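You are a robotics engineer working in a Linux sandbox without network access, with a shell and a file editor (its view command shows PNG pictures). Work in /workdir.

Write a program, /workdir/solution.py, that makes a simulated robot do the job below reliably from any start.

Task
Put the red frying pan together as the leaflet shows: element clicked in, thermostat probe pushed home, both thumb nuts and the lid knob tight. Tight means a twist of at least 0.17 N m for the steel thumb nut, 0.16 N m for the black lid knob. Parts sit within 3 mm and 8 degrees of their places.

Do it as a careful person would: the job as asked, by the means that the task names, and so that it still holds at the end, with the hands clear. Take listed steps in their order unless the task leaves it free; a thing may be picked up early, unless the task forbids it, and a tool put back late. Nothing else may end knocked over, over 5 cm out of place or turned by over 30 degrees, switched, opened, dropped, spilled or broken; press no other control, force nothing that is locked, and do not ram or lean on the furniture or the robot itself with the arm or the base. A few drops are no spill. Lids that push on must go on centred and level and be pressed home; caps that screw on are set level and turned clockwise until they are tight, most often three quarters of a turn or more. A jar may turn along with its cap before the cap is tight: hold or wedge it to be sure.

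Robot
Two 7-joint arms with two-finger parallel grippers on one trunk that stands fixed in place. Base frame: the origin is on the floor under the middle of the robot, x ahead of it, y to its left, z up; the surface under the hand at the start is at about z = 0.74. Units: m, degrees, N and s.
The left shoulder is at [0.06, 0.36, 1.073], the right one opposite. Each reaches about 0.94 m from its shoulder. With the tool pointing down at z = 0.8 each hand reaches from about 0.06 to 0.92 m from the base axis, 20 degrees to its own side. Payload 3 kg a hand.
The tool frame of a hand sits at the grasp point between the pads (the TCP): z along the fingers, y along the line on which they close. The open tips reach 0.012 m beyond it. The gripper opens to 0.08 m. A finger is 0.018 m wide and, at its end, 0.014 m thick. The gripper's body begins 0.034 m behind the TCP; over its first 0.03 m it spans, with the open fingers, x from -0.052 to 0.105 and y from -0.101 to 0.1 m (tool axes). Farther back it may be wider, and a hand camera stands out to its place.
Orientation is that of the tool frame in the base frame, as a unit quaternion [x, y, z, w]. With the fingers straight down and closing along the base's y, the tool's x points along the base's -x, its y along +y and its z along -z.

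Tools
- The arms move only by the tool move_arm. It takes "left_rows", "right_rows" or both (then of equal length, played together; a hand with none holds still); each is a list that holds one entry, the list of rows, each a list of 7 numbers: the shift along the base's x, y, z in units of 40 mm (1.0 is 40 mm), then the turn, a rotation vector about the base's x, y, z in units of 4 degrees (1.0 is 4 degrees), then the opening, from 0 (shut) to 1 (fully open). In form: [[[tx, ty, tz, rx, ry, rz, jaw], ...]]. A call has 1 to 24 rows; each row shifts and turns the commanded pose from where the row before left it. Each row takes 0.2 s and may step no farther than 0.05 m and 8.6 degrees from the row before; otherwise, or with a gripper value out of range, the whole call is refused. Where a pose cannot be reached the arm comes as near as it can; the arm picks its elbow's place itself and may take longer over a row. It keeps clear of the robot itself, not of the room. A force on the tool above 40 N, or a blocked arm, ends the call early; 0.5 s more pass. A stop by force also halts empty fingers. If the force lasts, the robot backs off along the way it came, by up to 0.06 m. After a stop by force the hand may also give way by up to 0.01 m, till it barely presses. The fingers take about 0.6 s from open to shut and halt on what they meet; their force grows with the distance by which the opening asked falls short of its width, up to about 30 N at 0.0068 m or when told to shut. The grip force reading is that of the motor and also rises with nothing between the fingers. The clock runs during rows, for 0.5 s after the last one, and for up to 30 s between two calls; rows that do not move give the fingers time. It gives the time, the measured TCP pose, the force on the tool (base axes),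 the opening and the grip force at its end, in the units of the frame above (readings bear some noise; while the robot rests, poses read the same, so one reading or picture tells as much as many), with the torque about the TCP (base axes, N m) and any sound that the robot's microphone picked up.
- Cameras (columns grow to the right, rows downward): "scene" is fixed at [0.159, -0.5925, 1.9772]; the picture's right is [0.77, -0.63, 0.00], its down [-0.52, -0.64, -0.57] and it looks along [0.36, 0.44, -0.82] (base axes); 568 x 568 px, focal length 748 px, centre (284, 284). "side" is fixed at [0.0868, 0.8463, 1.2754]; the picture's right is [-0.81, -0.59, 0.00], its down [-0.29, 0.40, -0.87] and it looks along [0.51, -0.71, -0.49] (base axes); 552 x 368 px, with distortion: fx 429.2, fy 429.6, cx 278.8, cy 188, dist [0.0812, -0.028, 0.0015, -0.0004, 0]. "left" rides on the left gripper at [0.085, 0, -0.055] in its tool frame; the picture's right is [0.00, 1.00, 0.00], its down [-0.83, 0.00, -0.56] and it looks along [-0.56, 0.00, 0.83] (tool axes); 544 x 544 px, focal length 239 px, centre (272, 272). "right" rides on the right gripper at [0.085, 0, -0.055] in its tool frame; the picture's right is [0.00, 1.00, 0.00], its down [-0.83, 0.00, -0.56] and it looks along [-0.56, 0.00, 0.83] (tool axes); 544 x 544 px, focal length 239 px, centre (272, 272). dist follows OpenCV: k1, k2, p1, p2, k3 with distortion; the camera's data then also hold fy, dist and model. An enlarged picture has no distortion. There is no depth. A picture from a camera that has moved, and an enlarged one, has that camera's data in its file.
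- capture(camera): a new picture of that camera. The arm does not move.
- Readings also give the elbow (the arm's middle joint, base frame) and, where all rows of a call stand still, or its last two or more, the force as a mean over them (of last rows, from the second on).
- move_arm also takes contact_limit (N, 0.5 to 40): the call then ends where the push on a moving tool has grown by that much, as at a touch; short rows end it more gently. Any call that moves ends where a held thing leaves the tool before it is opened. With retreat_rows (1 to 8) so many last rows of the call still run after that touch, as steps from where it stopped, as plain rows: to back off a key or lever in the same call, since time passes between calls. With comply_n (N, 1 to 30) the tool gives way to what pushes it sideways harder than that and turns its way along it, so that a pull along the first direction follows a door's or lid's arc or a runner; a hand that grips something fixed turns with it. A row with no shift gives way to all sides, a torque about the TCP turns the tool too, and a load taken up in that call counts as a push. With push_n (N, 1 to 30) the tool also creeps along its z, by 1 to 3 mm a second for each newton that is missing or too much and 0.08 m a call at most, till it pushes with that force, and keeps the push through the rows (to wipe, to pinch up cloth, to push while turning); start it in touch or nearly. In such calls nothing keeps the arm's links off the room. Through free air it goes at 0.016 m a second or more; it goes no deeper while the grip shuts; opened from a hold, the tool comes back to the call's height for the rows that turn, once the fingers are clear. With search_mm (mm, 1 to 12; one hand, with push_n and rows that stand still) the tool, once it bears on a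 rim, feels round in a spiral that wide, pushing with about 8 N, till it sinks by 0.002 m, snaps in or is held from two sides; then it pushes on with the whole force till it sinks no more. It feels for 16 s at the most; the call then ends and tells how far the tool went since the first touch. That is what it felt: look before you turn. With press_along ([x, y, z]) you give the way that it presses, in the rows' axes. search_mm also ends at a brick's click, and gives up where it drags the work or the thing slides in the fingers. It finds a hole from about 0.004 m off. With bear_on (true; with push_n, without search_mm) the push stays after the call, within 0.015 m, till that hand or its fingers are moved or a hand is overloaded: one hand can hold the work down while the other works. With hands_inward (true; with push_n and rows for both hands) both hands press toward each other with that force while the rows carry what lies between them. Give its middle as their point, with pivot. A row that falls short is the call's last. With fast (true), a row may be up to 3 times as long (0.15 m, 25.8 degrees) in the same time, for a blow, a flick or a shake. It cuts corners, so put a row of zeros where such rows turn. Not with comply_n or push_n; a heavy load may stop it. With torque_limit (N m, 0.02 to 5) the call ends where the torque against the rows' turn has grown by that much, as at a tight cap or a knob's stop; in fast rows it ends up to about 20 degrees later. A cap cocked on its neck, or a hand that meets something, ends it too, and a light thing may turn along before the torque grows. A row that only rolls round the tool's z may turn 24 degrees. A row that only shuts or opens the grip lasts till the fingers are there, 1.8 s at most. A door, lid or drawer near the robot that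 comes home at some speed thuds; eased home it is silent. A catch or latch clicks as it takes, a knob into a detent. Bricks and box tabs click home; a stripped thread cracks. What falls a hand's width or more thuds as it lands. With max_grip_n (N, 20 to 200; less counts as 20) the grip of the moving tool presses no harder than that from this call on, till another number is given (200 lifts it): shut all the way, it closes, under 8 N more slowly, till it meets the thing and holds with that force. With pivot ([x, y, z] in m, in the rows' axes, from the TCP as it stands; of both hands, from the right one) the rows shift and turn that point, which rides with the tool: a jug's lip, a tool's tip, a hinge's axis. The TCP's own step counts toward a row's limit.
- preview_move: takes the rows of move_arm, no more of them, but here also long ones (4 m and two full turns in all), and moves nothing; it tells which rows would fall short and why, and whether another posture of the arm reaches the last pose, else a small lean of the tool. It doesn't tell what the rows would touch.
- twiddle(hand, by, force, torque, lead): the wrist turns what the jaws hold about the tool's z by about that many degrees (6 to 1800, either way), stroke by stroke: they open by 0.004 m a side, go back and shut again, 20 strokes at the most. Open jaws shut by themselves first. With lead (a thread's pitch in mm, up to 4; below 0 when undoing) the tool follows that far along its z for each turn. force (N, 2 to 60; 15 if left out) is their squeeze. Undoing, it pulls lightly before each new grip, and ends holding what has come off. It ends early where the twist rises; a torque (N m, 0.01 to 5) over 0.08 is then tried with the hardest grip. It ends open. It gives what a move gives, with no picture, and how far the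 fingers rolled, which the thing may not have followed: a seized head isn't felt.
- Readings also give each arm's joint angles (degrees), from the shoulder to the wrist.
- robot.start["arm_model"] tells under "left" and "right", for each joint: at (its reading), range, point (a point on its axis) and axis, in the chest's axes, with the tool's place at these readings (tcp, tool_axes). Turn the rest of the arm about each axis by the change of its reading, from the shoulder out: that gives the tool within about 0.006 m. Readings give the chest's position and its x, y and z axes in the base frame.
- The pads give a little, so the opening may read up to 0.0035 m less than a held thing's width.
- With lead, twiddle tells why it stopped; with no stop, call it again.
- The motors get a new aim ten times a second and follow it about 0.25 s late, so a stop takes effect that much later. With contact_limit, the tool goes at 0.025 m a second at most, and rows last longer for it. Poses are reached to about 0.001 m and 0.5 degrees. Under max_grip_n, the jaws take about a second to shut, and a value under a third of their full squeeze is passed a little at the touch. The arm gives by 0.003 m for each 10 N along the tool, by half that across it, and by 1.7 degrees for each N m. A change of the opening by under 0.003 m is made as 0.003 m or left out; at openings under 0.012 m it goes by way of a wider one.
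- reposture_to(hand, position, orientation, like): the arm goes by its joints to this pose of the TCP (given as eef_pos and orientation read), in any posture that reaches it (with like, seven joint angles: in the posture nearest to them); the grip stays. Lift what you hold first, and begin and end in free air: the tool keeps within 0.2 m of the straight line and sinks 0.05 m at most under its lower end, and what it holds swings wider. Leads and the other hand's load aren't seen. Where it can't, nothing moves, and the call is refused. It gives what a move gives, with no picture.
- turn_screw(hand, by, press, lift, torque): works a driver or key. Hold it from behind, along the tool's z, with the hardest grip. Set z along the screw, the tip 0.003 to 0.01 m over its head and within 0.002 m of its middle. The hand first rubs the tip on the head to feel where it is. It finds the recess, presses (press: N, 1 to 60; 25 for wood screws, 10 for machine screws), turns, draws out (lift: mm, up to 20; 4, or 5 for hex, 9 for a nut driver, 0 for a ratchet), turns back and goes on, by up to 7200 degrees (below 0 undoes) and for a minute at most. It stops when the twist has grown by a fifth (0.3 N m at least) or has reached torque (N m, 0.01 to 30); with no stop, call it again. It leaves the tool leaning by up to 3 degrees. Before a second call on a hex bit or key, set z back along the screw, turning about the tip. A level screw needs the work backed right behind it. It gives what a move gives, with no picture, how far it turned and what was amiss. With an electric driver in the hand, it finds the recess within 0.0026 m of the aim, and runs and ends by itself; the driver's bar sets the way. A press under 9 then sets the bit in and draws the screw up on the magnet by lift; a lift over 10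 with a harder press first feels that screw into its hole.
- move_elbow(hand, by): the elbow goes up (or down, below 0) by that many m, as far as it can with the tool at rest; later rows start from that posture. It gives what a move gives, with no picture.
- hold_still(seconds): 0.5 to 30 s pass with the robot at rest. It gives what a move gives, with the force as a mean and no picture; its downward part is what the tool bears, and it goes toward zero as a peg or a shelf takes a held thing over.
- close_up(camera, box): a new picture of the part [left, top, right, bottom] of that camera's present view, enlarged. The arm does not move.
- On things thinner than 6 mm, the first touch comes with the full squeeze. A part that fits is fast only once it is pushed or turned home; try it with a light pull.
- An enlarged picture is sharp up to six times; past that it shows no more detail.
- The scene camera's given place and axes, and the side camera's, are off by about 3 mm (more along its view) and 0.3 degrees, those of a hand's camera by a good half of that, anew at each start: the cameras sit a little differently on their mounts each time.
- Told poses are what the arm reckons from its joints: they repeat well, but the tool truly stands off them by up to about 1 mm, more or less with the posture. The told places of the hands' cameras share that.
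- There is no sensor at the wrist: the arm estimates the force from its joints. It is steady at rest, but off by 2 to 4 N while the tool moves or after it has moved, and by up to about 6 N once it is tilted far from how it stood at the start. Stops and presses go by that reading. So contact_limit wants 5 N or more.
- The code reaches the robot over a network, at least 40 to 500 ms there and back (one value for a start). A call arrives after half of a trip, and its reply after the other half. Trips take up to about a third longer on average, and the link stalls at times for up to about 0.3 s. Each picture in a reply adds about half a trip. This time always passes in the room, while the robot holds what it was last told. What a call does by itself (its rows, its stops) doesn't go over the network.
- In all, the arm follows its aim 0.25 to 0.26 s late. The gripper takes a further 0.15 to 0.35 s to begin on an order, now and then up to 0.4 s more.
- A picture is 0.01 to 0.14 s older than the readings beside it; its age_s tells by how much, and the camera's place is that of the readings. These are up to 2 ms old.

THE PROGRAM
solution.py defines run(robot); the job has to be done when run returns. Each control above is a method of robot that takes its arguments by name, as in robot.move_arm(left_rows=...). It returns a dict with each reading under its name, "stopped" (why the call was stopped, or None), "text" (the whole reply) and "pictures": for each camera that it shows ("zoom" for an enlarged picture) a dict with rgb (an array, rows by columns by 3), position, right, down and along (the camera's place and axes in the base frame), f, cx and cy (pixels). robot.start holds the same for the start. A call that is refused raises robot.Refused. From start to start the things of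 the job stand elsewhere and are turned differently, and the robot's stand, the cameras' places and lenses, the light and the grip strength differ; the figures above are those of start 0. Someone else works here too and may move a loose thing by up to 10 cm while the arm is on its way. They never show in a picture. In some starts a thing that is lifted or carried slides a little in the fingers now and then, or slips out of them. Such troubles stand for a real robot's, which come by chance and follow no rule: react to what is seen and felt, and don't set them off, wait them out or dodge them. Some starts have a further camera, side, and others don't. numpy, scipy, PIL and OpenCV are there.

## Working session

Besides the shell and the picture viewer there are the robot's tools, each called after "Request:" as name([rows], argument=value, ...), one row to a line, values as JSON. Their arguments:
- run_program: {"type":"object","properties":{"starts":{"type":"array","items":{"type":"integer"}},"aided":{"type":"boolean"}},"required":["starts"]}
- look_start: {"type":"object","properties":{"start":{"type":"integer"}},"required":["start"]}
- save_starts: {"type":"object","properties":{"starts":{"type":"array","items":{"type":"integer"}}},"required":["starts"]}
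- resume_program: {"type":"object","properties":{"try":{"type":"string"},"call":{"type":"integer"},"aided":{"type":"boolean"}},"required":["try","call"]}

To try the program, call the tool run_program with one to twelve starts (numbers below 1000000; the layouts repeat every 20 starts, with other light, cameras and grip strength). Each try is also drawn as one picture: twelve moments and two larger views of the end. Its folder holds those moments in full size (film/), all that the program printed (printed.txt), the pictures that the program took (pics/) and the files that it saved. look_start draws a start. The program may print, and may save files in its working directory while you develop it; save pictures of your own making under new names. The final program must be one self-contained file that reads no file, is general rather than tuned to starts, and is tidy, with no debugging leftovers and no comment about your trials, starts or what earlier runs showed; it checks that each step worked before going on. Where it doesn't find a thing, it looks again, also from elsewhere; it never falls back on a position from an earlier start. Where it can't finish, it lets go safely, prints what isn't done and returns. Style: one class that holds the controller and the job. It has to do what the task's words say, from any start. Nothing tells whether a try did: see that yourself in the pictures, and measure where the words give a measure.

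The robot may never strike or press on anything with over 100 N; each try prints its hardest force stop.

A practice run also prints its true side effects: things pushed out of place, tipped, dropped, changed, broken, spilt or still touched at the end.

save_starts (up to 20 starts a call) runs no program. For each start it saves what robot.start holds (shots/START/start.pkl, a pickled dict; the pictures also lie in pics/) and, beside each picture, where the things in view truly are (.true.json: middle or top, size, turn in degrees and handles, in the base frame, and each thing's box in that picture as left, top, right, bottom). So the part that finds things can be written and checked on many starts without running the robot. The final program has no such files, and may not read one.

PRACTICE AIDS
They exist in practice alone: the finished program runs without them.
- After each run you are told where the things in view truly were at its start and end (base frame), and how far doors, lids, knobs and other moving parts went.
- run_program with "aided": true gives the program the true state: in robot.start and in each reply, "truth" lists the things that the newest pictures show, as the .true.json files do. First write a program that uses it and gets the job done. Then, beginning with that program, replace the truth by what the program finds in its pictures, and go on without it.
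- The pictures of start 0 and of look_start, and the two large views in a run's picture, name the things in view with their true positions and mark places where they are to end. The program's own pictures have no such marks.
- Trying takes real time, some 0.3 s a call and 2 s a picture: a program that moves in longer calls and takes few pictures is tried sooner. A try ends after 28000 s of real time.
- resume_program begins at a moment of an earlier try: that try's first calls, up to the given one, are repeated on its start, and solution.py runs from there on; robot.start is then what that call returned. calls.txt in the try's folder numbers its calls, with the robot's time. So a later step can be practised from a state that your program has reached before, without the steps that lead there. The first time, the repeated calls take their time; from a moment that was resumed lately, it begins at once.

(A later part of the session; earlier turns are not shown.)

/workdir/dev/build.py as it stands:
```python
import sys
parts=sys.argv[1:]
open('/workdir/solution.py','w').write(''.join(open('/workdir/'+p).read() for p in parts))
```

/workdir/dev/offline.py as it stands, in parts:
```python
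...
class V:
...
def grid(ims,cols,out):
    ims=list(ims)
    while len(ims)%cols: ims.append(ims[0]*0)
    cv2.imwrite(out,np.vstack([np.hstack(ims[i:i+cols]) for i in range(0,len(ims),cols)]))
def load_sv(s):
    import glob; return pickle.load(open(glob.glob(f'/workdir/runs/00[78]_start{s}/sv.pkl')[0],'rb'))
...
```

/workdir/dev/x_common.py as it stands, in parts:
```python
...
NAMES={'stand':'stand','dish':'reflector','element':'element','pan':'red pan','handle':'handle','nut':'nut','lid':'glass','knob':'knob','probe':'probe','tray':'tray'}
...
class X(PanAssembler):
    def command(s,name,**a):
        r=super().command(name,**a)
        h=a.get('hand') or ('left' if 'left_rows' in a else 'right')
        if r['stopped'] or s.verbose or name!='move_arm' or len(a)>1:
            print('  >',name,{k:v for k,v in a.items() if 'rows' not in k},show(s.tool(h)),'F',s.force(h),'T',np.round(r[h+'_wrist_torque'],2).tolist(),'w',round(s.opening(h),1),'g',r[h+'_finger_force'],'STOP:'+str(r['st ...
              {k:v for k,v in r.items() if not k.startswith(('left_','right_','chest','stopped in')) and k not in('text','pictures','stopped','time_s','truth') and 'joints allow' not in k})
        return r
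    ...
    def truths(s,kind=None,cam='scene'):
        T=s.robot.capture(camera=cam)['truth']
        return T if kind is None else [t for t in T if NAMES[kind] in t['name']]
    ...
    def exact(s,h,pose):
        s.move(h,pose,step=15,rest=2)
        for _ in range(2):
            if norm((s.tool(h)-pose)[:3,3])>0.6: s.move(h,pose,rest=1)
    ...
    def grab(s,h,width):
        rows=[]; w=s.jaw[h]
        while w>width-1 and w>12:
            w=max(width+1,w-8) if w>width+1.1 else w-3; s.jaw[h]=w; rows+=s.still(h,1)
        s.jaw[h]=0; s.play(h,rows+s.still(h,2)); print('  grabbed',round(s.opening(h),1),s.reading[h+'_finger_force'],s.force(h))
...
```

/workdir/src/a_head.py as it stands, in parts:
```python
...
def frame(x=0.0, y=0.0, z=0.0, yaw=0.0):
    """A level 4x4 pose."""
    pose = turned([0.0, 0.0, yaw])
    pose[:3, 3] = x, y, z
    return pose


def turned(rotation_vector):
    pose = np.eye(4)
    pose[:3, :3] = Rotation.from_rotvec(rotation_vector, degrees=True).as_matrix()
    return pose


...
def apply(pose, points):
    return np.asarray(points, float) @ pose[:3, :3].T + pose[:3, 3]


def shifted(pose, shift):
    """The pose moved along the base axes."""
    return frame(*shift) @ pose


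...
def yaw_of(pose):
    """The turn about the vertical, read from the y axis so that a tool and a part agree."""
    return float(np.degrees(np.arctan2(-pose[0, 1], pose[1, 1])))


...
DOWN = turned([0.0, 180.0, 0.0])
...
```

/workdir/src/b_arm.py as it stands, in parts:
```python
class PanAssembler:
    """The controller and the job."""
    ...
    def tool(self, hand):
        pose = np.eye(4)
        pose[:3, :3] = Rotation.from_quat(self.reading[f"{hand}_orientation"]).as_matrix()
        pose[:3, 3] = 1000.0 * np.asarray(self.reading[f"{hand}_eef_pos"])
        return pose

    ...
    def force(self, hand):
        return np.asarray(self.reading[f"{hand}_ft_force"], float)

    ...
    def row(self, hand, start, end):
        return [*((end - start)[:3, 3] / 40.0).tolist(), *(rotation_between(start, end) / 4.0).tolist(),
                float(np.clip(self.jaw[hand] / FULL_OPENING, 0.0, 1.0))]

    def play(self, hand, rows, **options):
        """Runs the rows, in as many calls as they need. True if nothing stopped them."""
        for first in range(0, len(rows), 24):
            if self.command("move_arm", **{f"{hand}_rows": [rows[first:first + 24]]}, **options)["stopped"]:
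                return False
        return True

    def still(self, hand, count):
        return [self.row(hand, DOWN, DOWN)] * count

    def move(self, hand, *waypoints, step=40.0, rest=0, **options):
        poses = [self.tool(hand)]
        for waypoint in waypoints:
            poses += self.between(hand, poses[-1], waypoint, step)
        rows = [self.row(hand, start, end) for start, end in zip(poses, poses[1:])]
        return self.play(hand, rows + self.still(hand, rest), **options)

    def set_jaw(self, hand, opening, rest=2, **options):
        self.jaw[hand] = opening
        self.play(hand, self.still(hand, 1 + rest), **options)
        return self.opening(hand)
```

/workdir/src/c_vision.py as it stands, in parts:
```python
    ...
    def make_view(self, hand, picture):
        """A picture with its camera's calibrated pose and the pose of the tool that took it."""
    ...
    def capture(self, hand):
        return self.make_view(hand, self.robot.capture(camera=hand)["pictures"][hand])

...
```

```bash
cd /workdir; cat > dev/clear2.py <<'E'
from offline import *
def box(x0,x1,y0,y1,z0,z1,s=4):
    g=np.stack(np.meshgrid(*[np.linspace(a,b,int((b-a)/s)+2) for a,b in((x0,x1),(y0,y1),(z0,z1))]),-1).reshape(-1,3); return g
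def hand(w):
    return np.vstack([box(-31,31,-101,101,-105,-34),box(-52,-31,-50,50,-95,-34),box(31,110,-20,20,-90,-34),box(-46,46,-46,90,-155,-100),box(-55,55,-55,55,-260,-150),box(-10,10,w/2,w/2+27,-34,-10),box(-10,10,-w/2-27,-w/2,-34,-10),box(-9,9,w/2,w/2+14,-10,12),box(-9,9,-w/2-14,-w/2,-10,12)])
def leaning(p,d,L): return frame(*p,d+180)@turned([0,-L,0])@DOWN
for LA in (0,15,25,30):
  for LB in (36,42,48):
    B=frame(0,0,852,0)@frame(68,0,0)@leaning((0,0,0),0,LB)@frame(-9,0,-12); t=cKDTree(apply(B,hand(0)))
    print(LA,LB,[round(t.query(apply(leaning((0,0,903),180+a,LA),hand(56)))[0].min()) for a in (0,10,20,30,40,50)])
E
cd dev; python3 clear2.py; cd ..
cat > dev/x11.py <<'E'
def leaning(p,d,L): return frame(*p,d+180)@turned([0,-L,0])@DOWN
def run(robot):
    s=X(robot); B='left'; A='right'; s.jaw[A]=54
    quiet=lambda name,**a:PanAssembler.command(s,name,**a)
    c=np.array([562.3,75.3]); d=112; LB=42; LA=27
    at=lambda a,z=902:leaning((*c,z),d+180+a,LA)
    brace=lambda z:leaning((*(c+68*np.array([np.cos(np.radians(d)),np.sin(np.radians(d))])),z),d,LB)@frame(-9,0,-12)
    s.move(A,shifted(s.tool(A),[0,0,40])); s.move(A,frame(*c,945,d)@DOWN); s.move(A,at(15,945),rest=2); s.exact(A,at(15))
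    print(s.reading['right_joint angles'])
    s.jaw[B]=0
    s.move(B,frame(*c,920,d+180)@frame(-280,0,0)@DOWN,rest=2)
    s.move(B,shifted(brace(890),[40*np.cos(np.radians(d)),40*np.sin(np.radians(d)),0]),step=20,rest=2)
    s.move(B,brace(862),step=5,rest=2,contact_limit=10); print(s.reading['left_joint angles'])
    s.move(B,brace(845),step=2,contact_limit=6)
    s.move(B,shifted(s.tool(B),[0,0,-3]),step=1,rest=2)
    s.play(B,s.still(B,4),push_n=12,press_along=[0,0,-1],bear_on=True)
    def rel():
        T=s.truths(cam=A); y={k:[t['yaw'] for t in T if NAMES[k] in t['name']] for k in('lid','knob')}
        return y['lid'],(y['knob'][0]-y['lid'][0])%360 if y['lid'] and y['knob'] else None
    def tz():
        v=[]
        for i in range(6): quiet('move_arm',right_rows=[s.still(A,1)]); v.append(s.reading['right_wrist_torque'][2])
        return np.mean(v)
    def sweep(label,deg,n,stop=9):
        out=[]; t0=tz()
        for i in range(n):
            quiet('move_arm',right_rows=[[s.row(A,DOWN,frame(yaw=deg)@DOWN)]]); 
            if s.reading['stopped'] or 'heard' in s.reading: print(s.reading['stopped'],s.reading.get('heard'))
            t=tz(); out.append(f"{yaw_of(s.tool(A)):.0f}/{rel()[1]}:{t:.2f}")
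            if abs(t-t0)>stop: break
        print(label,round(t0,2),' '.join(out),rel(),s.force(B),s.force(A))
    sweep('free',-3,4); sweep('free',3,4)
    s.grab(A,40); print(rel(),s.force(B))
    sweep('do',-3,10,0.55)
    s.set_jaw(A,54); print(rel(),tz()); s.grab(A,40)
    sweep('undo',3,10)
    s.set_jaw(A,54); print(rel(),tz()); s.capture(A); robot.capture(camera='scene')
E
python3 dev/build.py src/a_head.py src/b_arm.py src/c_vision.py dev/x_common.py dev/x11.py
```

```text
0 36 [3, 1, 0, 0, 0, 0]
0 42 [8, 3, 2, 1, 1, 0]
0 48 [13, 8, 4, 2, 0, 0]
15 36 [18, 11, 6, 3, 1, 0]
15 42 [24, 18, 13, 10, 1, 1]
15 48 [29, 24, 19, 16, 6, 1]
25 36 [29, 22, 16, 12, 1, 1]
25 42 [35, 29, 23, 18, 8, 1]
25 48 [40, 34, 30, 23, 13, 2]
30 36 [34, 27, 21, 16, 5, 0]
30 42 [40, 34, 29, 22, 11, 2]
30 48 [45, 39, 35, 27, 17, 5]
```

Request:
resume_program(try="016_start9", call=255, aided=true)

```text
start 9: the program ran to its end; ended at 1076 s after 261 calls; force stops 0; side effects: frypan lid is still touched; picture: runs/028_start9/film.png
truly, at the start (base frame, m): frying pan stand middle [0.524, 0.077, 0.783], turned -91.0 degrees; reflector dish middle [0.419, 0.42, 0.752], turned -95.0 degrees; red pan middle [0.588, 0.351, 0.772], turned -95.0 degrees; side handle middle [0.477, -0.18, 0.755], turned -91.0 degrees; side handle middle [0.399, -0.178, 0.755], turned -91.0 degrees; round glass lid middle [0.594, -0.306, 0.77], turned -91.0 degrees; grey thermostat probe middle [0.392, -0.289, 0.761], turned 105.0 degrees; heating element middle [0.416, 0.287, 0.755], turned -95.0 degrees; steel thumb nut middle [0.741, -0.203, 0.747], turned 167.0 degrees; steel thumb nut middle [0.575, -0.086, 0.747], turned 45.0 degrees; black lid knob middle [0.366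, -0.372, 0.759], turned 96.0 degrees; frying pan leaflet middle [0.845, 0.157, 0.873], turned -80.0 degrees; white enamel tray middle [0.512, 0.357, 0.746], turned -95.0 degrees; cream enamel tray middle [0.52, -0.266, 0.746], turned -91.0 degrees
truly, at the end (base frame, m): frying pan stand middle [0.524, 0.077, 0.782], turned -91.0 degrees; red pan middle [0.563, 0.075, 0.826], turned -91.0 degrees; side handle middle [0.56, -0.056, 0.829], turned -91.0 degrees; side handle middle [0.565, 0.206, 0.828], turned 89.0 degrees; round glass lid middle [0.562, 0.074, 0.863], turned -106.0 degrees; grey thermostat probe middle [0.392, -0.289, 0.761], turned 105.0 degrees; steel thumb nut middle [0.56, -0.037, 0.849], turned 165.0 degrees; steel thumb nut middle [0.575, -0.086, 0.747], turned 45.0 degrees; black lid knob middle [0.562, 0.074, 0.892], turned 110.0 degrees; white enamel tray middle [0.513, 0.355, 0.746], turned -94.0 degrees; frying pan leaflet middle [0.845, 0.157, 0.873], turned -80.0 degrees; cream enamel tray middle [0.52, -0.266, 0.746], turned -91.0 degrees
[2.7, 39.3, 37.9, 99.9, 5.6, 49.1, -96.9]
  > move_arm {'contact_limit': 10} [536.8 139.9 877.2] yaw -67.8 tilt 42.1 F [ 0.3  2.6 -2.6] T [-0.38, 0.13, -0.04] w 0.0 g 28.4  {}
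[44.7, 13.7, -22.9, 137.8, 96.8, 33.3, -131.7]
  > move_arm {'contact_limit': 6} [536.  139.8 865. ] yaw -67.8 tilt 42.1 F [-0.2  1.6 -1.3] T [-0.13, -0.02, 0.08] w 0.0 g 28.1 STOP:w 9 (left hand): the force on the tool changed by as much as was asked; the c {}
  > move_arm {'push_n': 12, 'press_along': [0, 0, -1], 'bear_on': True} [536.8 139.7 865.1] yaw -67.8 tilt 42.4 F [-1.2  1.5 10.7] T [-0.15, -0.02, 0.07] w 0.0 g 27.8  {}
free 0.06 124/202.0:0.08 121/202.0:0.12 118/202.0:0.10 115/202.0:0.06 ([-102.0], 202.0) [-0.3  0.1 10.9] [-1.5 -1.4 -0.3]
free 0.07 118/202.0:0.01 121/202.0:0.02 124/202.0:0.02 127/202.0:0.03 ([-102.0], 202.0) [-2.8  1.1 11.4] [-1.6 -0.3 -0.5]
  grabbed 38.2 34.8 [-0.5 -0.1 -0.5]
([-103.0], 203.0) [-2.6  0.9 11.5]
do 0.03 124/200.0:0.07 122/197.0:0.23 119/194.0:0.27 116/191.0:0.19 113/188.0:0.36 109/187.0:0.21 107/188.0:0.59 ([-107.0], 188.0) [ 0.3  4.6 11.7] [-2.2 -3.  -0.3]
([-107.0], 188.0) 0.15
  grabbed 38.2 35.5 [-0.2 -0.2  0. ]
undo 0.1 109/189.0:-0.26 112/192.0:-0.20 115/195.0:-0.07 118/198.0:-0.18 121/201.0:-0.06 124/204.0:-0.10 127/207.0:-0.10 130/210.0:-0.11 133/213.0:-0.06 136/216.0:-0.10 ([-106.0], 216.0) [ 0.5  4.5 11.6] [-6.7 -4.1  2.2]
([-106.0], 216.0) -0.08833333333333332
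```

```bash
cd /workdir; for i in 2 3 4; do echo "--- x$i"; cat dev/x$i.py; done; cut -c1-200 runs/011_start9/printed.txt | head -40
```

```text
--- x2
def run(robot):
    s=X(robot); h='left'; s.move(h,shifted(levelled(s.tool(h))@DOWN,[0,0,40])); s.begin()
    st=frame(562.6,75.9,740,-90.4)
    s.over(h,s.view_pose(apply(st,[0,0,43]),190,0,20))
    so=s.meas(h,'socket',st,reach=3); v1=s.v
    s.move(h,s.view_pose(apply(st,[0,0,43]),190,0,100),rest=2)
    so=s.meas(h,'socket',so,[v1],reach=3)
    e=s.g('element',h); print(show(e))
    G=frame(0,0,23.5)@DOWN
    s.over(h,shifted(e@G,[0,0,90]))
    e=s.meas(h,'element',e); 
    s.set_jaw(h,36)
    s.exact(h,shifted(e@G,[0,0,20])); s.move(h,e@G,step=5,rest=1,contact_limit=8)
    s.verbose=True; s.set_jaw(h,25,0); s.set_jaw(h,21,0); s.set_jaw(h,18,0); s.set_jaw(h,0); s.verbose=False
    held=inverse(s.tool(h))@e
    s.move(h,shifted(s.tool(h),[0,0,40]),step=10,rest=2)
    held=s.inhand(h,'element',held)
    place=lambda z: so@frame(0,0,z)@inverse(held)
    s.over(h,place(70),z=900)
    held=s.inhand(h,'element',held)
    s.exact(h,place(48)); s.capture(h)
    s.move(h,place(30),step=3,contact_limit=6,rest=1); print(show(inverse(so)@s.tool(h)@held))
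    s.capture(h)
    for n in (8,15,25):
        s.play(h,s.still(h,8),push_n=n); print(show(inverse(so)@s.tool(h)@held))
    
    s.inhand(h,'element',held)
    s.set_jaw(h,36)
    s.move(h,shifted(s.tool(h),[0,0,80]),step=20,rest=2); s.meas(h,'element',so@frame(0,0,33)); s.report('element','stand',cam=h)
--- x3
def run(robot):
    s=X(robot); h='left'; s.move(h,shifted(levelled(s.tool(h))@DOWN,[0,0,40])); s.begin()
    st=frame(562.5,75.8,740,-90.5)
    p=s.g('pan'); print(show(p))
    G=frame(yaw=-40)@frame(0,-83.2,32)@turned([6,0,0])@DOWN
    held=s.pick(h,'pan',p,G,3,11)
    place=lambda z: st@frame(0,0,z)@inverse(held)
    s.over(h,place(100),z=900)
    held=s.inhand(h,'pan',held)
    s.exact(h,place(75)); held=s.inhand(h,'pan',held)
    s.exact(h,place(70))
    s.move(h,place(50),step=3,contact_limit=6,rest=1); print(show(inverse(st)@s.tool(h)@held))
    s.inhand(h,'pan',held)
    s.set_jaw(h,14)
    s.move(h,shifted(s.tool(h),[0,0,130]),step=20,rest=2); pan=s.meas(h,'pan',st@frame(0,0,57)); s.report('pan','stand',cam=h)
    s.over(h,frame(300,520,1120)@DOWN)
    h='right'
    hs=[s.g('handle',i=i) for i in (0,1)]
    for i in (0,1):
        side=pan@frame(yaw=180*i); stud=apply(side,[112,0,45])
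        s.over(h,s.view_pose(stud,150,0,0)); a=s.meas(h,'lug',side); v=s.v
        s.move(h,s.view_pose(stud,130,0,85),rest=2); a=s.meas(h,'lug',a,[v]); print('stud',apply(a,[112,0,56]))
        tgt=frame(*apply(a,[112,0,26]),yaw_of(a))
        G=frame(0,0,23,180*i)@DOWN
        held=s.pick(h,'handle',hs[i],G,40)
        place=lambda z: tgt@frame(0,0,z)@inverse(held)
        s.over(h,place(45),z=920)
        held=s.inhand(h,'handle',held)
        s.exact(h,place(27)); s.capture(h)
        s.move(h,place(-10),step=4,contact_limit=6,rest=1); print(show(inverse(tgt)@s.tool(h)@held))
        s.inhand(h,'handle',held)
        s.set_jaw(h,54)
        s.move(h,shifted(s.tool(h),[0,0,80]),step=20,rest=2); s.meas(h,'handle',tgt@frame(0,0,-6)); s.report('handle',cam=h)
--- x4
def run(robot):
    s=X(robot); h='right'; s.move(h,shifted(levelled(s.tool(h))@DOWN,[0,0,40])); s.begin()
    pan=frame(562.4,76.3,798,-90.6)
    hs=[t for t in s.truths('handle') if t['centre'][2]<.78]
    side=pan; stud=apply(side,[112,0,45])
    s.over(h,s.view_pose(stud,150,0,0)); a=s.meas(h,'lug',side); v=s.v
    s.move(h,s.view_pose(stud,130,0,85),rest=2); a=s.meas(h,'lug',a,[v]); print('stud',apply(a,[112,0,56]))
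    tgt=frame(*apply(a,[112,0,26]),yaw_of(a))
    G=frame(0,0,23,180)@DOWN
    held=s.pick(h,'handle',true_pose('handle',hs[0]),G,40)
    place=lambda z: tgt@frame(0,0,z)@inverse(held)
    s.over(h,place(45),z=920)
    held=s.inhand(h,'handle',held)
    s.exact(h,place(27))
    s.move(h,place(-10),step=4,contact_limit=6,rest=1); print(show(inverse(tgt)@s.tool(h)@held))
    s.play(h,s.still(h,8),push_n=8); print(show(inverse(tgt)@s.tool(h)@held))
    s.inhand(h,'handle',held)
    s.set_jaw(h,54)
    s.move(h,shifted(s.tool(h),[0,0,80]),step=20,rest=2); s.meas(h,'handle',tgt@frame(0,0,-6)); s.report('handle',cam=h)
    n=true_pose('nut',[t for t in s.truths('nut',h)+s.truths('nut') if t['centre'][0]>.7][0])
    n=frame(*n[:3,3],0)
    G=frame(0,0,14.5)@DOWN
    held=s.pick(h,'nut',n,G,25)
    top=frame(*apply(a,[112,0,56]),0)
    place=lambda z: top@frame(0,0,z)@inverse(held)
    s.over(h,place(25),z=920)
    held=s.inhand(h,'nut',held)
    s.exact(h,place(8))
    s.move(h,place(-10),step=2,contact_limit=5,rest=1); print(show(inverse(top)@s.tool(h)@held))
    s.inhand(h,'nut',held); s.report('nut',cam=h)
    s.play(h,s.still(h,1))
    for i in range(2):
        r=s.command('twiddle',hand=h,by=360,lead=1.0); s.report('nut',cam=h)
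    print(r['text'][-600:])
  M socket [562.5  75.8 739.9] yaw -90.5 tilt 0.1 1.0
  M socket [562.3  75.8 740.7] yaw -90.5 tilt 0.3 0.98
[418. 284. 744.] yaw -94.0 tilt 0.0
  M element [418.2 283.9 744.3] yaw -94.1 tilt 0.0 0.98
  > move_arm {'contact_limit': 8} [417.9 284.1 767.5] yaw -94.0 tilt 0.4 F [-1.6  0.2  0.4] T [-0.02, -0.22, 0.07] w 35.5 g 0.1  {}
  > move_arm {} [418.3 283.7 768. ] yaw -94.0 tilt 0.5 F [-0.4  0.9  1.1] T [-0.08, -0.14, 0.03] w 24.6 g 0.1  {}
  > move_arm {} [418.3 283.6 768. ] yaw -94.0 tilt 0.5 F [-0.4  1.   1. ] T [-0.08, -0.15, 0.03] w 21.4 g 0.0  {}
  > move_arm {} [418.3 283.6 768. ] yaw -94.0 tilt 0.5 F [-1.   0.9  2.2] T [-0.15, -0.05, -0.01] w 19.7 g 18.6  {}
  > move_arm {} [418.3 283.6 768. ] yaw -94.0 tilt 0.5 F [-0.8  0.7  1.3] T [-0.05, -0.08, 0.03] w 19.5 g 36.2  {}
  M element [417.6 284.  784.3] yaw -94.1 tilt 0.2 0.94
  grasp [-0.1  0.1 23.2] yaw 0.1 tilt 0.2
  M element [563.   74.3 808.6] yaw -91.3 tilt 6.4 0.56
  grasp [ 1.1  0.  25.3] yaw 0.6 tilt 6.6
  > move_arm {'contact_limit': 6} [562.6  73.3 808.2] yaw -89.8 tilt 6.4 F [-2.  -1.9  1.1] T [-0.02, -0.23, 0.18] w 19.1 g 35.3 STOP:w 4 (left hand): the force on the tool changed by as much as was a
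[ 1.5 -0.1 42.2] yaw 0.1 tilt 0.1
  > move_arm {'push_n': 8} [562.5  74.  805.9] yaw -89.8 tilt 6.1 F [-4.1 -0.8  6.1] T [-0.09, -0.15, 0.2] w 19.1 g 35.0  {}
[ 0.9 -0.2 39.9] yaw 0.1 tilt 0.4
  > move_arm {'push_n': 15} [562.9  74.2 804.2] yaw -89.7 tilt 5.9 F [-4.2  1.1 15.3] T [-0.17, 0.11, 0.13] w 19.1 g 35.6  {}
[ 0.8  0.2 38.2] yaw 0.1 tilt 0.6
  > move_arm {'push_n': 25} [562.4  74.9 803.2] yaw -89.8 tilt 6.1 F [-11.    2.   25.9] T [0.02, -0.09, 0.11] w 19.3 g 34.7  {'heard': 'snap'}
[ 0.1 -0.2 37.2] yaw 0.0 tilt 0.5
  M element [562.7  75.6 774.2] yaw -89.7 tilt 0.3 0.94
  grasp [ 0.6 -0.3 29. ] yaw -0.1 tilt 5.8
  M element [562.6  75.8 773.9] yaw -89.9 tilt 0.2 0.98
  T frying pan stand [0.524, 0.077, 0.783] -91.0 0 [0.74, 0.825]
  T heating element [0.563, 0.076, 0.785] -90.0 0 [0.773, 0.796]
```

```bash
cd /workdir/dev; time python3 t_survey.py stand,pan,lid,dish,element,probe,handle,knob,nut,tray "range(20,40)" 2>&1 | cut -c1-260 | tail -140
```

```text
miss probe 20 2 [ 572.09 -228.75] [0.74, 0.69, 0.61]
miss stand 21 2 [530.22 132.29] [0.62, 0.46, 0.44]
miss stand 22 1 [575.46 100.44] [0.6, 0.4, 0.37]
miss stand 22 3 [575.46 100.44] [0.59, 0.49, 0.47]
miss nut 22 3 [ 772. -148.] [2.37, 2.2, 1.83]
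miss stand 23 0 [630.04  62.13] [0.54, 0.35, 0.34]
miss stand 23 1 [630.04  62.13] [0.58, 0.38, 0.34]
miss probe 26 2 [ 411.5 -129. ] [0.74, 0.72, 0.65]
miss nut 26 2 [632. -15.] [2.54, 2.1, 1.94]
miss stand 27 2 [524.43 104.43] [0.55, 0.46, 0.42]
miss probe 28 2 [ 357.5 -177. ] [0.86, 0.75, 0.74]
miss stand 29 0 [561.49  76.35] [0.66, 0.41, 0.37]
miss stand 29 1 [561.49  76.35] [0.43, 0.37, 0.33]
miss stand 29 3 [561.49  76.35] [0.44, 0.38, 0.34]
miss stand 30 1 [610.36  63.73] [0.44, 0.36, 0.34]
miss nut 32 2 [ 585. -212.] [2.01, 1.96, 1.94]
miss stand 33 2 [468.78 151.57] [0.63, 0.5, 0.49]
miss probe 34 2 [ 364.5 -125. ] [0.75, 0.73, 0.66]
miss probe 35 2 [ 399.64 -108.  ] [0.85, 0.77, 0.74]
miss nut 35 2 [611.  -4.] [2.03, 1.75, 1.66]
miss stand 36 0 [544.48  81.69] [0.7, 0.45, 0.38]
miss stand 36 1 [544.48  81.69] [0.41, 0.37, 0.36]
miss stand 36 2 [544.48  81.69] [0.68, 0.45, 0.44]
miss stand 36 3 [544.48  81.69] [0.39, 0.3, 0.3]
miss stand 37 0 [488.29  91.92] [0.71, 0.35, 0.35]
miss nut 37 2 [ 600. -117.] [2.84, 2.25, 2.14]
miss probe 38 2 [ 607.41 -258.4 ] [0.72, 0.66, 0.59]
miss stand 38 3 [783.49  79.65] [0.66, 0.48, 0.45]
miss stand 39 0 [595.65 -10.52] [0.58, 0.42, 0.42]
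miss stand 39 1 [595.65 -10.52] [0.52, 0.36, 0.36]
miss probe 39 2 [ 464.5 -325. ] [0.82, 0.73, 0.72]
== stand 29 t 1.36
 pct 0/10/50/90/100 of score,sup,d0,dx,dy,dz,dyaw
[[  0.43   0.55   0.71   0.86   0.94]
 [  0.4    0.56   0.77   0.9    0.92]
 [  0.66   2.3    5.44   9.02  11.11]
 [ -1.66  -1.05   1.     1.87   2.87]
 [ -9.1   -1.83  -0.26   3.62  10.06]
 [ -2.48  -0.81   1.37   2.84   3.54]
 [-65.85  -5.41  -0.32   1.23   3.53]]
 false by score  [[37.0, 0.0, 0.71, 0.65, 484.25, 105.67], [36.0, 0.0, 0.7, 0.42, 544.75, 98.69], [36.0, 2.0, 0.68, 0.6, 539.7, 69.56]]  by sup [[22.0, 3.0, 0.59, 0.65, 580.75, 86.58], [37.0, 0.0, 0.71, 0.65, 484.25, 105.67], [36.0, 2.0, 0.68, 0.6, 539.7, 69.5
== pan 37 t 0.72
 pct 0/10/50/90/100 of score,sup,d0,dx,dy,dz,dyaw
[[ 0.51  0.56  0.62  0.72  0.77]
 [ 0.85  0.89  0.92  0.95  0.97]
 [ 0.29  0.44  1.52  3.15  4.02]
 [-2.59 -1.24  0.09  0.87  1.74]
 [-2.19 -1.21  0.13  1.31  1.49]
 [-1.15 -0.56  0.11  0.72  1.35]
 [-0.77 -0.54 -0.06  0.43  0.56]]
 false by score  [[23.0, 1.0, 0.06, 0.24, 518.15, 47.3], [22.0, 1.0, 0.06, 0.24, 521.92, -7.44], [32.0, 0.0, 0.06, 0.17, 491.87, 10.15]]  by sup [[21.0, 1.0, 0.05, 0.36, 492.94, 19.43], [30.0, 3.0, 0.05, 0.28, 492.69, 136.82], [32.0, 3.0, -0.04, 0.26, 489.75, 
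== lid 37 t 0.1
 pct 0/10/50/90/100 of score,sup,d0,dx,dy,dz,dyaw
[[ 0.77  0.81  0.86  0.91  0.92]
 [ 0.54  0.93  0.98  1.    1.  ]
 [ 0.05  0.43  1.1   2.19  6.87]
 [-3.34 -1.63  0.13  0.89  1.56]
 [-0.74 -0.28  0.39  0.96  4.14]
 [-1.45 -0.86 -0.16  0.5   0.84]
 [ 0.    0.    0.    0.    0.  ]]
 false by score  [[24.0, 2.0, 0.6, 0.29, 420.86, -327.45], [34.0, 2.0, 0.58, 0.25, 371.19, -188.01], [22.0, 2.0, 0.57, 0.25, 510.36, -329.52]]  by sup [[29.0, 1.0, 0.35, 0.59, 589.44, 349.49], [30.0, 1.0, 0.33, 0.57, 626.08, 385.37], [22.0, 1.0, 0.34, 0.53, 70
== dish 23 t 0.09
 pct 0/10/50/90/100 of score,sup,d0,dx,dy,dz,dyaw
[[ 0.62  0.65  0.69  0.8   0.82]
 [ 0.8   0.83  0.93  1.    1.  ]
 [ 0.59  0.79  1.56  2.34  3.56]
 [-2.62 -1.42  0.1   0.97  1.69]
 [-1.72 -0.72  0.27  0.79  1.12]
 [-1.33 -0.67 -0.01  0.26  0.46]
 [ 0.    0.    0.    0.    0.  ]]
 false by score  [[29.0, 3.0, 0.43, 0.25, 586.96, -314.97], [30.0, 3.0, 0.43, 0.32, 639.69, -308.18], [23.0, 3.0, 0.42, 0.31, 630.7, -320.56]]  by sup [[31.0, 1.0, 0.3, 0.43, 895.77, 87.03], [34.0, 0.0, 0.35, 0.41, 347.81, 431.1], [30.0, 0.0, 0.34, 0.41, 440.5
== element 24 t 0.58
 pct 0/10/50/90/100 of score,sup,d0,dx,dy,dz,dyaw
[[ 0.52  0.73  0.92  0.96  0.97]
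 [ 0.99  0.99  1.    1.    1.  ]
 [ 0.36  0.66  1.43  2.88  4.86]
 [-2.61 -0.81  0.09  1.73  3.1 ]
 [-2.53 -1.46  0.05  0.85  1.61]
 [-1.95 -1.9  -1.54 -1.19 -0.39]
 [-0.51 -0.24  0.06  0.5   0.63]]
 false by score  [[34.0, 0.0, 0.48, 0.34, 383.81, -6.9], [35.0, 0.0, 0.47, 0.31, 383.69, -7.37], [34.0, 1.0, 0.46, 0.34, 792.41, 329.6]]  by sup [[30.0, 1.0, 0.34, 0.38, 848.08, 115.37], [31.0, 3.0, 0.45, 0.37, 898.79, 130.25], [26.0, 3.0, 0.4, 0.35, 838.24, -
== probe 16 t 1.0
 pct 0/10/50/90/100 of score,sup,d0,dx,dy,dz,dyaw
[[ 0.75  0.81  0.96  1.03  1.04]
 [ 0.7   0.74  0.81  0.9   0.93]
 [ 0.86  1.29  2.79  4.07  4.25]
 [-2.23 -1.05 -0.02  0.85  1.73]
 [-1.79 -0.93 -0.32  0.72  0.87]
 [-2.74 -1.97 -1.02 -0.48 -0.11]
 [-1.32 -1.14 -0.15  1.55  1.91]]
 false by score  [[33.0, 2.0, 0.9, 0.49, 328.09, -352.35], [20.0, 3.0, 0.9, 0.47, 528.2, -353.06], [23.0, 2.0, 0.89, 0.33, 448.1, -385.64]]  by sup [[35.0, 0.0, 0.75, 0.62, 345.69, -5.37], [30.0, 3.0, 0.72, 0.53, 495.69, -280.18], [31.0, 2.0, 0.88, 0.52, 322.1
== handle 54 t 0.78
 pct 0/10/50/90/100 of score,sup,d0,dx,dy,dz,dyaw
[[  0.55   0.77   0.95   0.99   0.99]
 [  0.44   0.86   0.92   0.98   1.  ]
 [  1.65   3.06   4.81   6.53  10.13]
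 [ -4.66  -2.06  -0.62   0.67   2.21]
 [ -1.82  -0.03   0.74   1.54  16.45]
 [ -2.83  -2.35  -1.26  -0.12   3.08]
 [-87.    -0.66   0.1    0.78   1.34]]
 false by score  [[35.0, 2.0, 0.66, 0.43, 404.96, -124.14], [34.0, 2.0, 0.66, 0.46, 377.19, -122.01], [36.0, 3.0, 0.66, 0.49, 491.2, -106.75]]  by sup [[30.0, 3.0, 0.6, 0.53, 547.69, -174.18], [37.0, 3.0, 0.55, 0.53, 876.25, 150.51], [24.0, 3.0, 0.39, 0.51, 86
== knob 23 t 0.03
 pct 0/10/50/90/100 of score,sup,d0,dx,dy,dz,dyaw
[[ 0.66  0.84  0.95  0.99  1.  ]
 [ 0.91  0.96  1.    1.    1.  ]
 [ 0.11  0.65  2.27  5.3   5.89]
 [-3.64 -1.8  -0.47  1.25  2.14]
 [-2.92 -2.   -1.22  0.41  1.52]
 [-3.41 -3.31 -2.68  1.27  1.61]
 [ 0.    0.    0.    0.    0.  ]]
 false by score  [[26.0, 2.0, 0.86, 0.49, 389.26, -7.51], [25.0, 2.0, 0.86, 0.51, 419.64, -115.24], [28.0, 2.0, 0.86, 0.52, 410.5, -55.19]]  by sup [[34.0, 0.0, 0.6, 0.79, 419.81, 7.1], [35.0, 0.0, 0.62, 0.72, 421.69, 8.63], [35.0, 3.0, 0.6, 0.67, 743.56, -503
== nut 66 t 0.29
 pct 0/10/50/90/100 of score,sup,d0,dx,dy,dz,dyaw
[[ 1.26  1.63  2.42  3.04  3.62]
 [ 0.83  0.94  1.    1.    1.  ]
 [ 0.05  0.52  1.24  2.85  5.81]
 [-5.05 -1.92 -0.04  1.31  3.33]
 [-3.   -1.03  0.    1.32  2.51]
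 [-2.52 -2.26  2.51  3.32  4.  ]
 [ 0.    0.    0.    0.    0.  ]]
 false by score  [[31.0, 3.0, 2.71, 0.74, 522.79, 73.25], [23.0, 3.0, 2.64, 0.34, 510.7, -162.56], [34.0, 0.0, 2.62, 0.4, 509.81, 100.1]]  by sup [[21.0, 3.0, 2.11, 0.8, 522.98, 151.85], [23.0, 2.0, 1.82, 0.8, 645.1, 76.36], [22.0, 3.0, 2.37, 0.79, 568.75, 117
== tray 62 t 0.36
 pct 0/10/50/90/100 of score,sup,d0,dx,dy,dz,dyaw
[[ 0.48  0.57  0.92  0.97  1.  ]
 [ 0.83  0.91  0.97  1.    1.  ]
 [ 0.24  1.11  2.67  5.52  6.97]
 [-6.83 -1.94 -0.    1.28  2.05]
 [-2.93 -1.23  0.14  1.24  1.82]
 [ 0.04  0.55  1.55  2.43  3.21]
 [-0.52 -0.28 -0.01  0.4   0.59]]
 false by score  [[27.0, 1.0, 0.51, 0.59, 865.76, 166.16], [29.0, 1.0, 0.51, 0.55, 875.44, 203.49], [26.0, 1.0, 0.5, 0.52, 875.14, 178.47]]  by sup [[35.0, 1.0, 0.33, 0.96, 491.98, 576.84], [21.0, 3.0, 0.49, 0.87, 891.98, 152.85], [28.0, 1.0, 0.34, 0.86, 496.0
real	7m34.278s
user	7m32.180s
sys	0m3.300s
```

```bash
cd /workdir/dev; cat > m1.py <<'E'
from offline import *
ims=[]
for s,i in((26,2),(22,3),(35,2),(33,1)):
    data,truth=load_sv(s); v=V(); e=data[i]; view=v.make_view(e['h'],e['pic'])
    im=cv2.resize(e['pic']['rgb'][:420,:,::-1],None,fx=1.4,fy=1.4,interpolation=cv2.INTER_CUBIC); ims.append(im[::-1,::-1].copy())
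grid(ims,2,'/workdir/pics/m1.png')
E
python3 m1.py
```

```text
(no output)
```

View /workdir/pics/m1.png

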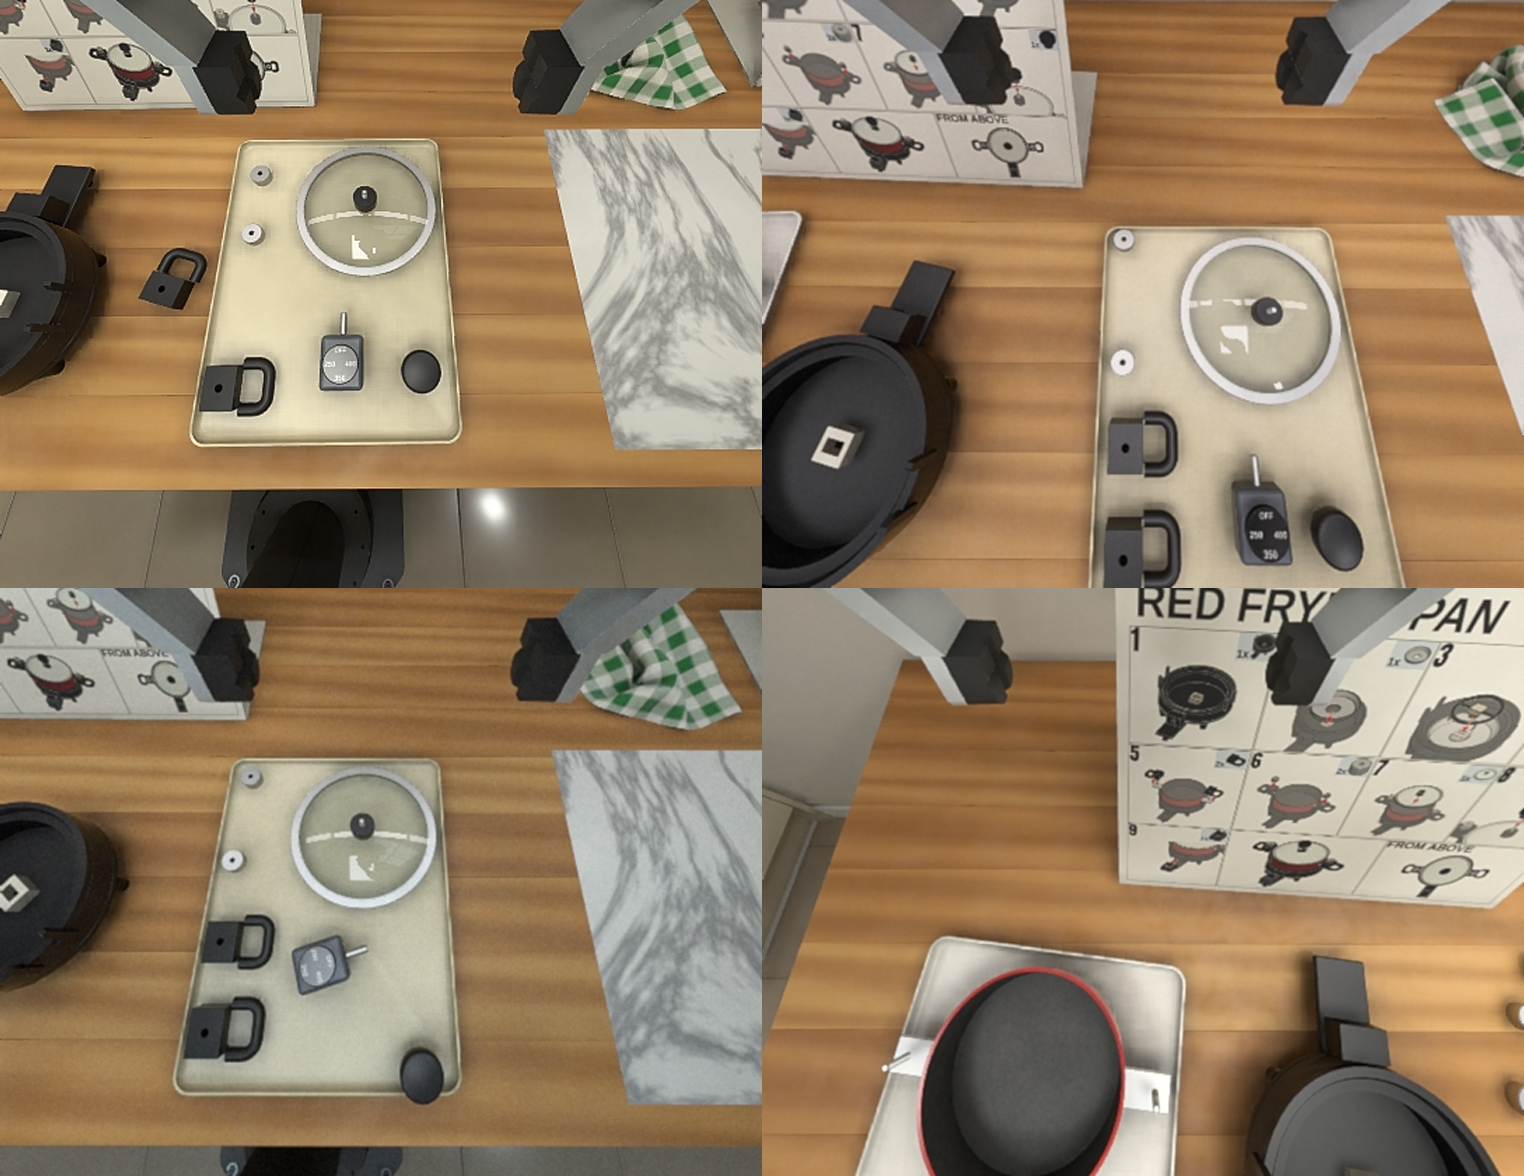

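```bash
cd /workdir; cut -c1-330 runs/014_start9/printed.txt | tail -22; echo ======; cut -c1-330 runs/015_start9/printed.txt | head -24; echo =====; cut -c1-300 runs/016_start9/printed.txt | grep -v '^  T\|^$' | head -70
```

```text
  > twiddle {'hand': 'right', 'by': 360, 'lead': 1.0} [560.  -37.7 867.9] yaw -0.1 tilt 0.2 F [-0.6  0.6  0.2] T [0.01, -0.04, 0.11] w 37.6 g 0.0  {'fingers rolled': 360.0, 'strokes': 4}
  T steel thumb nut [0.56, -0.037, 0.854] 166.0 0 [0.847, 0.861]
  T steel thumb nut [0.575, -0.086, 0.747] 45.0 0 [0.74, 0.754]
  > twiddle {'hand': 'right', 'by': 360, 'lead': 1.0} [560.4 -37.9 867.4] yaw -0.7 tilt 0.4 F [ 1.  -0.4  0. ] T [0.11, 0.15, 0.1] w 37.6 g 0.0  {'fingers rolled': 360.0, 'strokes': 4}
  T steel thumb nut [0.56, -0.038, 0.853] 165.0 0 [0.846, 0.86]
  T steel thumb nut [0.575, -0.086, 0.747] 45.0 0 [0.74, 0.754]
er_force: 0.1
left_joint angles: [-10.4, -53.6, -18.1, 153.8, -14.7, 78.7, -18.6]
left_elbow: [-0.149, 0.3472, 1.3241]
right_eef_pos: [0.5604, -0.0379, 0.8674]
right_orientation: [0.006, 1.0, 0.003, -0.002]
right_ft_force: [1.0, -0.4, 0.0]
right_mean force: [0.93, -0.28, 0.05]
right_wrist_torque: [0.11, 0.15, 0.1]
right_grip_width: 0.0376
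right_finger_force: 0.0
right_joint angles: [37.6, 24.6, -5.0, 117.6, 4.1, 38.1, 30.6]
right_elbow: [0.228, -0.24, 1.326]
chest position: [0.0001, -0.0001, 1.073]
chest axes: [[1.0, 0.0, 0.0], [0.0, 1.0, 0.0], [0.0, 0.0, 1.0]]
fingers rolled: 360.0
strokes: 4
======
  > twiddle {'hand': 'right', 'by': 1800, 'lead': 1.0, 'torque': 0.25} [560.4 -36.9 864.8] yaw -100.9 tilt 0.5 F [ 0.2 -0.1 -0.2] T [0.06, 0.19, 0.0] w 37.6 g 0.2  {'fingers rolled': 1000.0, 'strokes': 7}
  T red pan [0.562, 0.075, 0.826] -91.0 0 [0.798, 0.854]
  T steel thumb nut [0.56, -0.037, 0.85] -115.0 0 [0.843, 0.857]
  T steel thumb nut [0.575, -0.086, 0.747] 45.0 0 [0.74, 0.754]
chest axes: [[1.0, 0.0, 0.0], [0.0, 1.0, 0.0], [0.0, 0.0, 1.0]]
fingers rolled: 1000.0
strokes: 7
  > twiddle {'hand': 'right', 'by': 90, 'lead': 1.0, 'torque': 0.25} [560.6 -37.6 864.7] yaw -70.6 tilt 0.5 F [-0.7 -0.1 -0.9] T [0.0, 0.02, 0.06] w 37.6 g 0.1  {'fingers rolled': 90.0, 'strokes': 2}
  T red pan [0.562, 0.075, 0.826] -91.0 0 [0.798, 0.854]
  T side handle [0.561, -0.056, 0.829] -91.0 2 [0.814, 0.843]
  T side handle [0.564, 0.206, 0.829] 89.0 3 [0.814, 0.843]
  T steel thumb nut [0.56, -0.037, 0.85] 155.0 0 [0.843, 0.857]
  T steel thumb nut [0.575, -0.086, 0.747] 45.0 0 [0.74, 0.754]
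chest axes: [[1.0, 0.0, 0.0], [0.0, 1.0, 0.0], [0.0, 0.0, 1.0]]
fingers rolled: 90.0
strokes: 2
=====
  > twiddle {'hand': 'right', 'by': 900, 'lead': 1.0, 'torque': 0.25} [559.9 -37.  864.5] yaw 175.6 tilt 0.3 F [-1.7 -0.5 -0.1] T [0.11, -0.13, 0.1] w 37.2 g 0.2 STOP:the wrist rose to the torque asked for {'fingers rolled': 454.0, 'strokes': 8}
0]]
fingers rolled: 454.0
strokes: 8
stopped: the twist at the wrist rose to the torque asked for
  M pan [562.   75.2 798.8] yaw -90.9 tilt 0.1 0.79
  M lid [ 594.2 -305.2  744.2] yaw 0.0 tilt 0.1 0.91
  > move_arm {'contact_limit': 8} [ 594.2 -305.2  782.1] yaw 0.2 tilt 0.5 F [-0.5 -0.9 -0.8] T [0.11, 0.06, 0.0] w 42.0 g 0.1  {}
  grabbed 27.5 35.2 [-0.8 -1.1 -1.1]
  F [-0.3 -0.7 -3.1] [0.13, -0.1, 0.03]
  inhand lid [ 594.1 -304.9  784.4] yaw 0.0 tilt 0.1 0.92 0 grasp [-0.1 -0.  38.2] yaw 0.2 tilt 0.6
  inhand lid [562.1  75.1 869.5] yaw 0.0 tilt 0.2 0.89 0 grasp [-0.3  0.  38.1] yaw 0.2 tilt 0.6
  > move_arm {'contact_limit': 6} [562.1  75.3 875.3] yaw 0.2 tilt 0.6 F [-0.1 -1.1 -3.2] T [0.12, 0.14, 0.08] w 27.5 g 35.7 STOP:w 9 (right hand): the force on the tool changed by as much as was asked; the  {}
[ 0.3  0.1 38.3] yaw -0.0 tilt 0.1
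  M lid [562.3  75.7 837.4] yaw 0.0 tilt 0.0 0.93
  M knob [ 366.7 -371.2  744.6] yaw 0.0 tilt 0.1 0.99
  > move_arm {'contact_limit': 8} [ 366.9 -371.3  769.5] yaw 0.0 tilt 0.3 F [-0.2 -0.9  0.2] T [0.11, -0.08, 0.23] w 53.6 g 0.1  {}
  grabbed 38.0 35.4 [-0.1 -1.1  0.1]
  F [-0.3 -0.4 -0.7] [0.16, 0.13, 0.12]
  inhand knob [ 365.6 -370.3  785. ] yaw 0.0 tilt 0.6 1.0 0 grasp [ 1.   0.1 24.1] yaw -0.0 tilt 0.5
  inhand knob [562.7  75.8 913.3] yaw -0.1 tilt 0.2 0.97 0 grasp [ 1.   0.1 24.2] yaw -0.0 tilt 0.5
  > move_arm {'contact_limit': 5} [563.   76.  905.3] yaw -0.1 tilt 0.4 F [0.2 0.  0.1] T [-0.01, 0.05, 0.03] w 38.0 g 35.2 STOP:w 10 (right hand): the force on the tool changed by as much as was asked; the {}
[-0.3  0.4 43.7] yaw -0.1 tilt 0.2
  > twiddle {'hand': 'right', 'by': 720, 'lead': 1.0, 'torque': 0.25} [561.6  75.4 903.7] yaw -0.7 tilt 0.5 F [ 0.2  0.1 -0.6] T [-0.04, 0.17, 0.02] w 58.4 g 0.1  {'fingers rolled': 720.0, 'strokes': 6}
0]]
fingers rolled: 720.0
strokes: 6
  > twiddle {'hand': 'right', 'by': 720, 'lead': 1.0, 'torque': 0.25} [562.3  74.4 903.5] yaw -0.9 tilt 0.4 F [-1.  -0.6 -0.3] T [0.18, -0.02, 0.09] w 58.4 g 0.0  {'fingers rolled': 720.0, 'strokes': 5}
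0]]
fingers rolled: 720.0
strokes: 5
  > twiddle {'hand': 'right', 'by': 720, 'lead': 1.0, 'torque': 0.25} [561.5  75.1 903. ] yaw -1.0 tilt 0.6 F [ 0.1 -1.4 -0.2] T [0.16, 0.08, 0.1] w 58.4 g 0.1  {'fingers rolled': 720.0, 'strokes': 5}
0]]
fingers rolled: 720.0
strokes: 5
  > twiddle {'hand': 'right', 'by': 720, 'lead': 1.0, 'torque': 0.25} [561.7  74.8 902.7] yaw -1.1 tilt 0.9 F [-0.3 -0.6 -0.2] T [0.17, 0.05, 0.05] w 58.6 g 0.1  {'fingers rolled': 720.0, 'strokes': 5}
0]]
fingers rolled: 720.0
strokes: 5
  > twiddle {'hand': 'right', 'by': 720, 'lead': 1.0, 'torque': 0.25} [562.2  75.  903.2] yaw -1.4 tilt 1.3 F [-0.4 -0.5 -0.1] T [0.04, 0.05, 0.08] w 58.6 g 0.0  {'fingers rolled': 720.0, 'strokes': 5}
0]]
fingers rolled: 720.0
strokes: 5
  M probe [ 402.8 -286.1  744. ] yaw 104.8 tilt 0.7 0.9
  > move_arm {'contact_limit': 8} [ 408.1 -284.6  765.5] yaw -165.3 tilt 0.7 F [ 0.3 -0.8  0.6] T [0.22, 0.01, 0.11] w 57.5 g 0.1  {}
  grabbed 43.7 36.1 [-0.9 -0.2  4.2]
  F [ 0.3 -0.7 -1.4] [0.12, 0.17, -0.04]
  inhand probe [ 402.  -286.4  783.4] yaw 104.7 tilt 0.8 0.72 39 grasp [ 0.  -5.8 22.2] yaw 90.1 tilt 0.3
  inhand probe [387.9  77.9 786.1] yaw -90.3 tilt 0.2 0.65 39 grasp [ 0.  -5.4 22. ] yaw 89.8 tilt 0.4
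  > move_arm {'contact_limit': 5} [393.3  78.5 789.6] yaw -0.5 tilt 0.3 F [-0.8 -1.2  2.4] T [0.15, -0.06, 0.18] w 43.7 g 36.4 STOP:w 5 (right hand): the force on the tool changed by as much as was asked; the  {}
[  -1.2 -163.9   27.6] yaw 0.2 tilt 0.1
  > move_arm {'push_n': 6, 'press_along': [0.9999619230641713, -0.008726535498373988, 0.0]} [399.3  78.3 789.5] yaw -0.3 tilt 0.4 F [-2.8 -1.4  5.3] T [0.17, -0.12, 0.19] w 43.7 g 35.8  {}
[  -1.1 -157.8   27.5] yaw 0.4 tilt 0.1
  > move_arm {'push_n': 10, 'press_along': [0.9999619230641713, -0.008726535498373988, 0.0]} [412.2  78.2 789.5] yaw -0.5 tilt 0.4 F [-2.7 -1.1  5.3] T [0.1, -0.37, 0.09] w 43.7 g 36.1  {}
[  -1.1 -144.9   27.5] yaw 0.2 tilt 0.1
  > move_arm {'push_n': 15, 'press_along': [0.9999619230641713, -0.008726535498373988, 0.0]} [413.7  78.7 789.1] yaw -0.7 tilt 0.5 F [-15.8  -0.1   5.6] T [-0.07, -0.33, -0.05] w 43.7 g 36.1  {}
[  -1.6 -143.6   27.1] yaw 0.0 tilt 0.3
  > move_arm {'push_n': 20, 'press_along': [0.9999619230641713, -0.008726535498373988, 0.0]} [414.8  78.7 789.1] yaw -0.6 tilt 0.7 F [-19.9  -2.5   8.7] T [-0.13, -0.36, -0.3] w 43.7 g 36.4  {}
[  -1.5 -142.6   27. ] yaw 0.1 tilt 0.6
```

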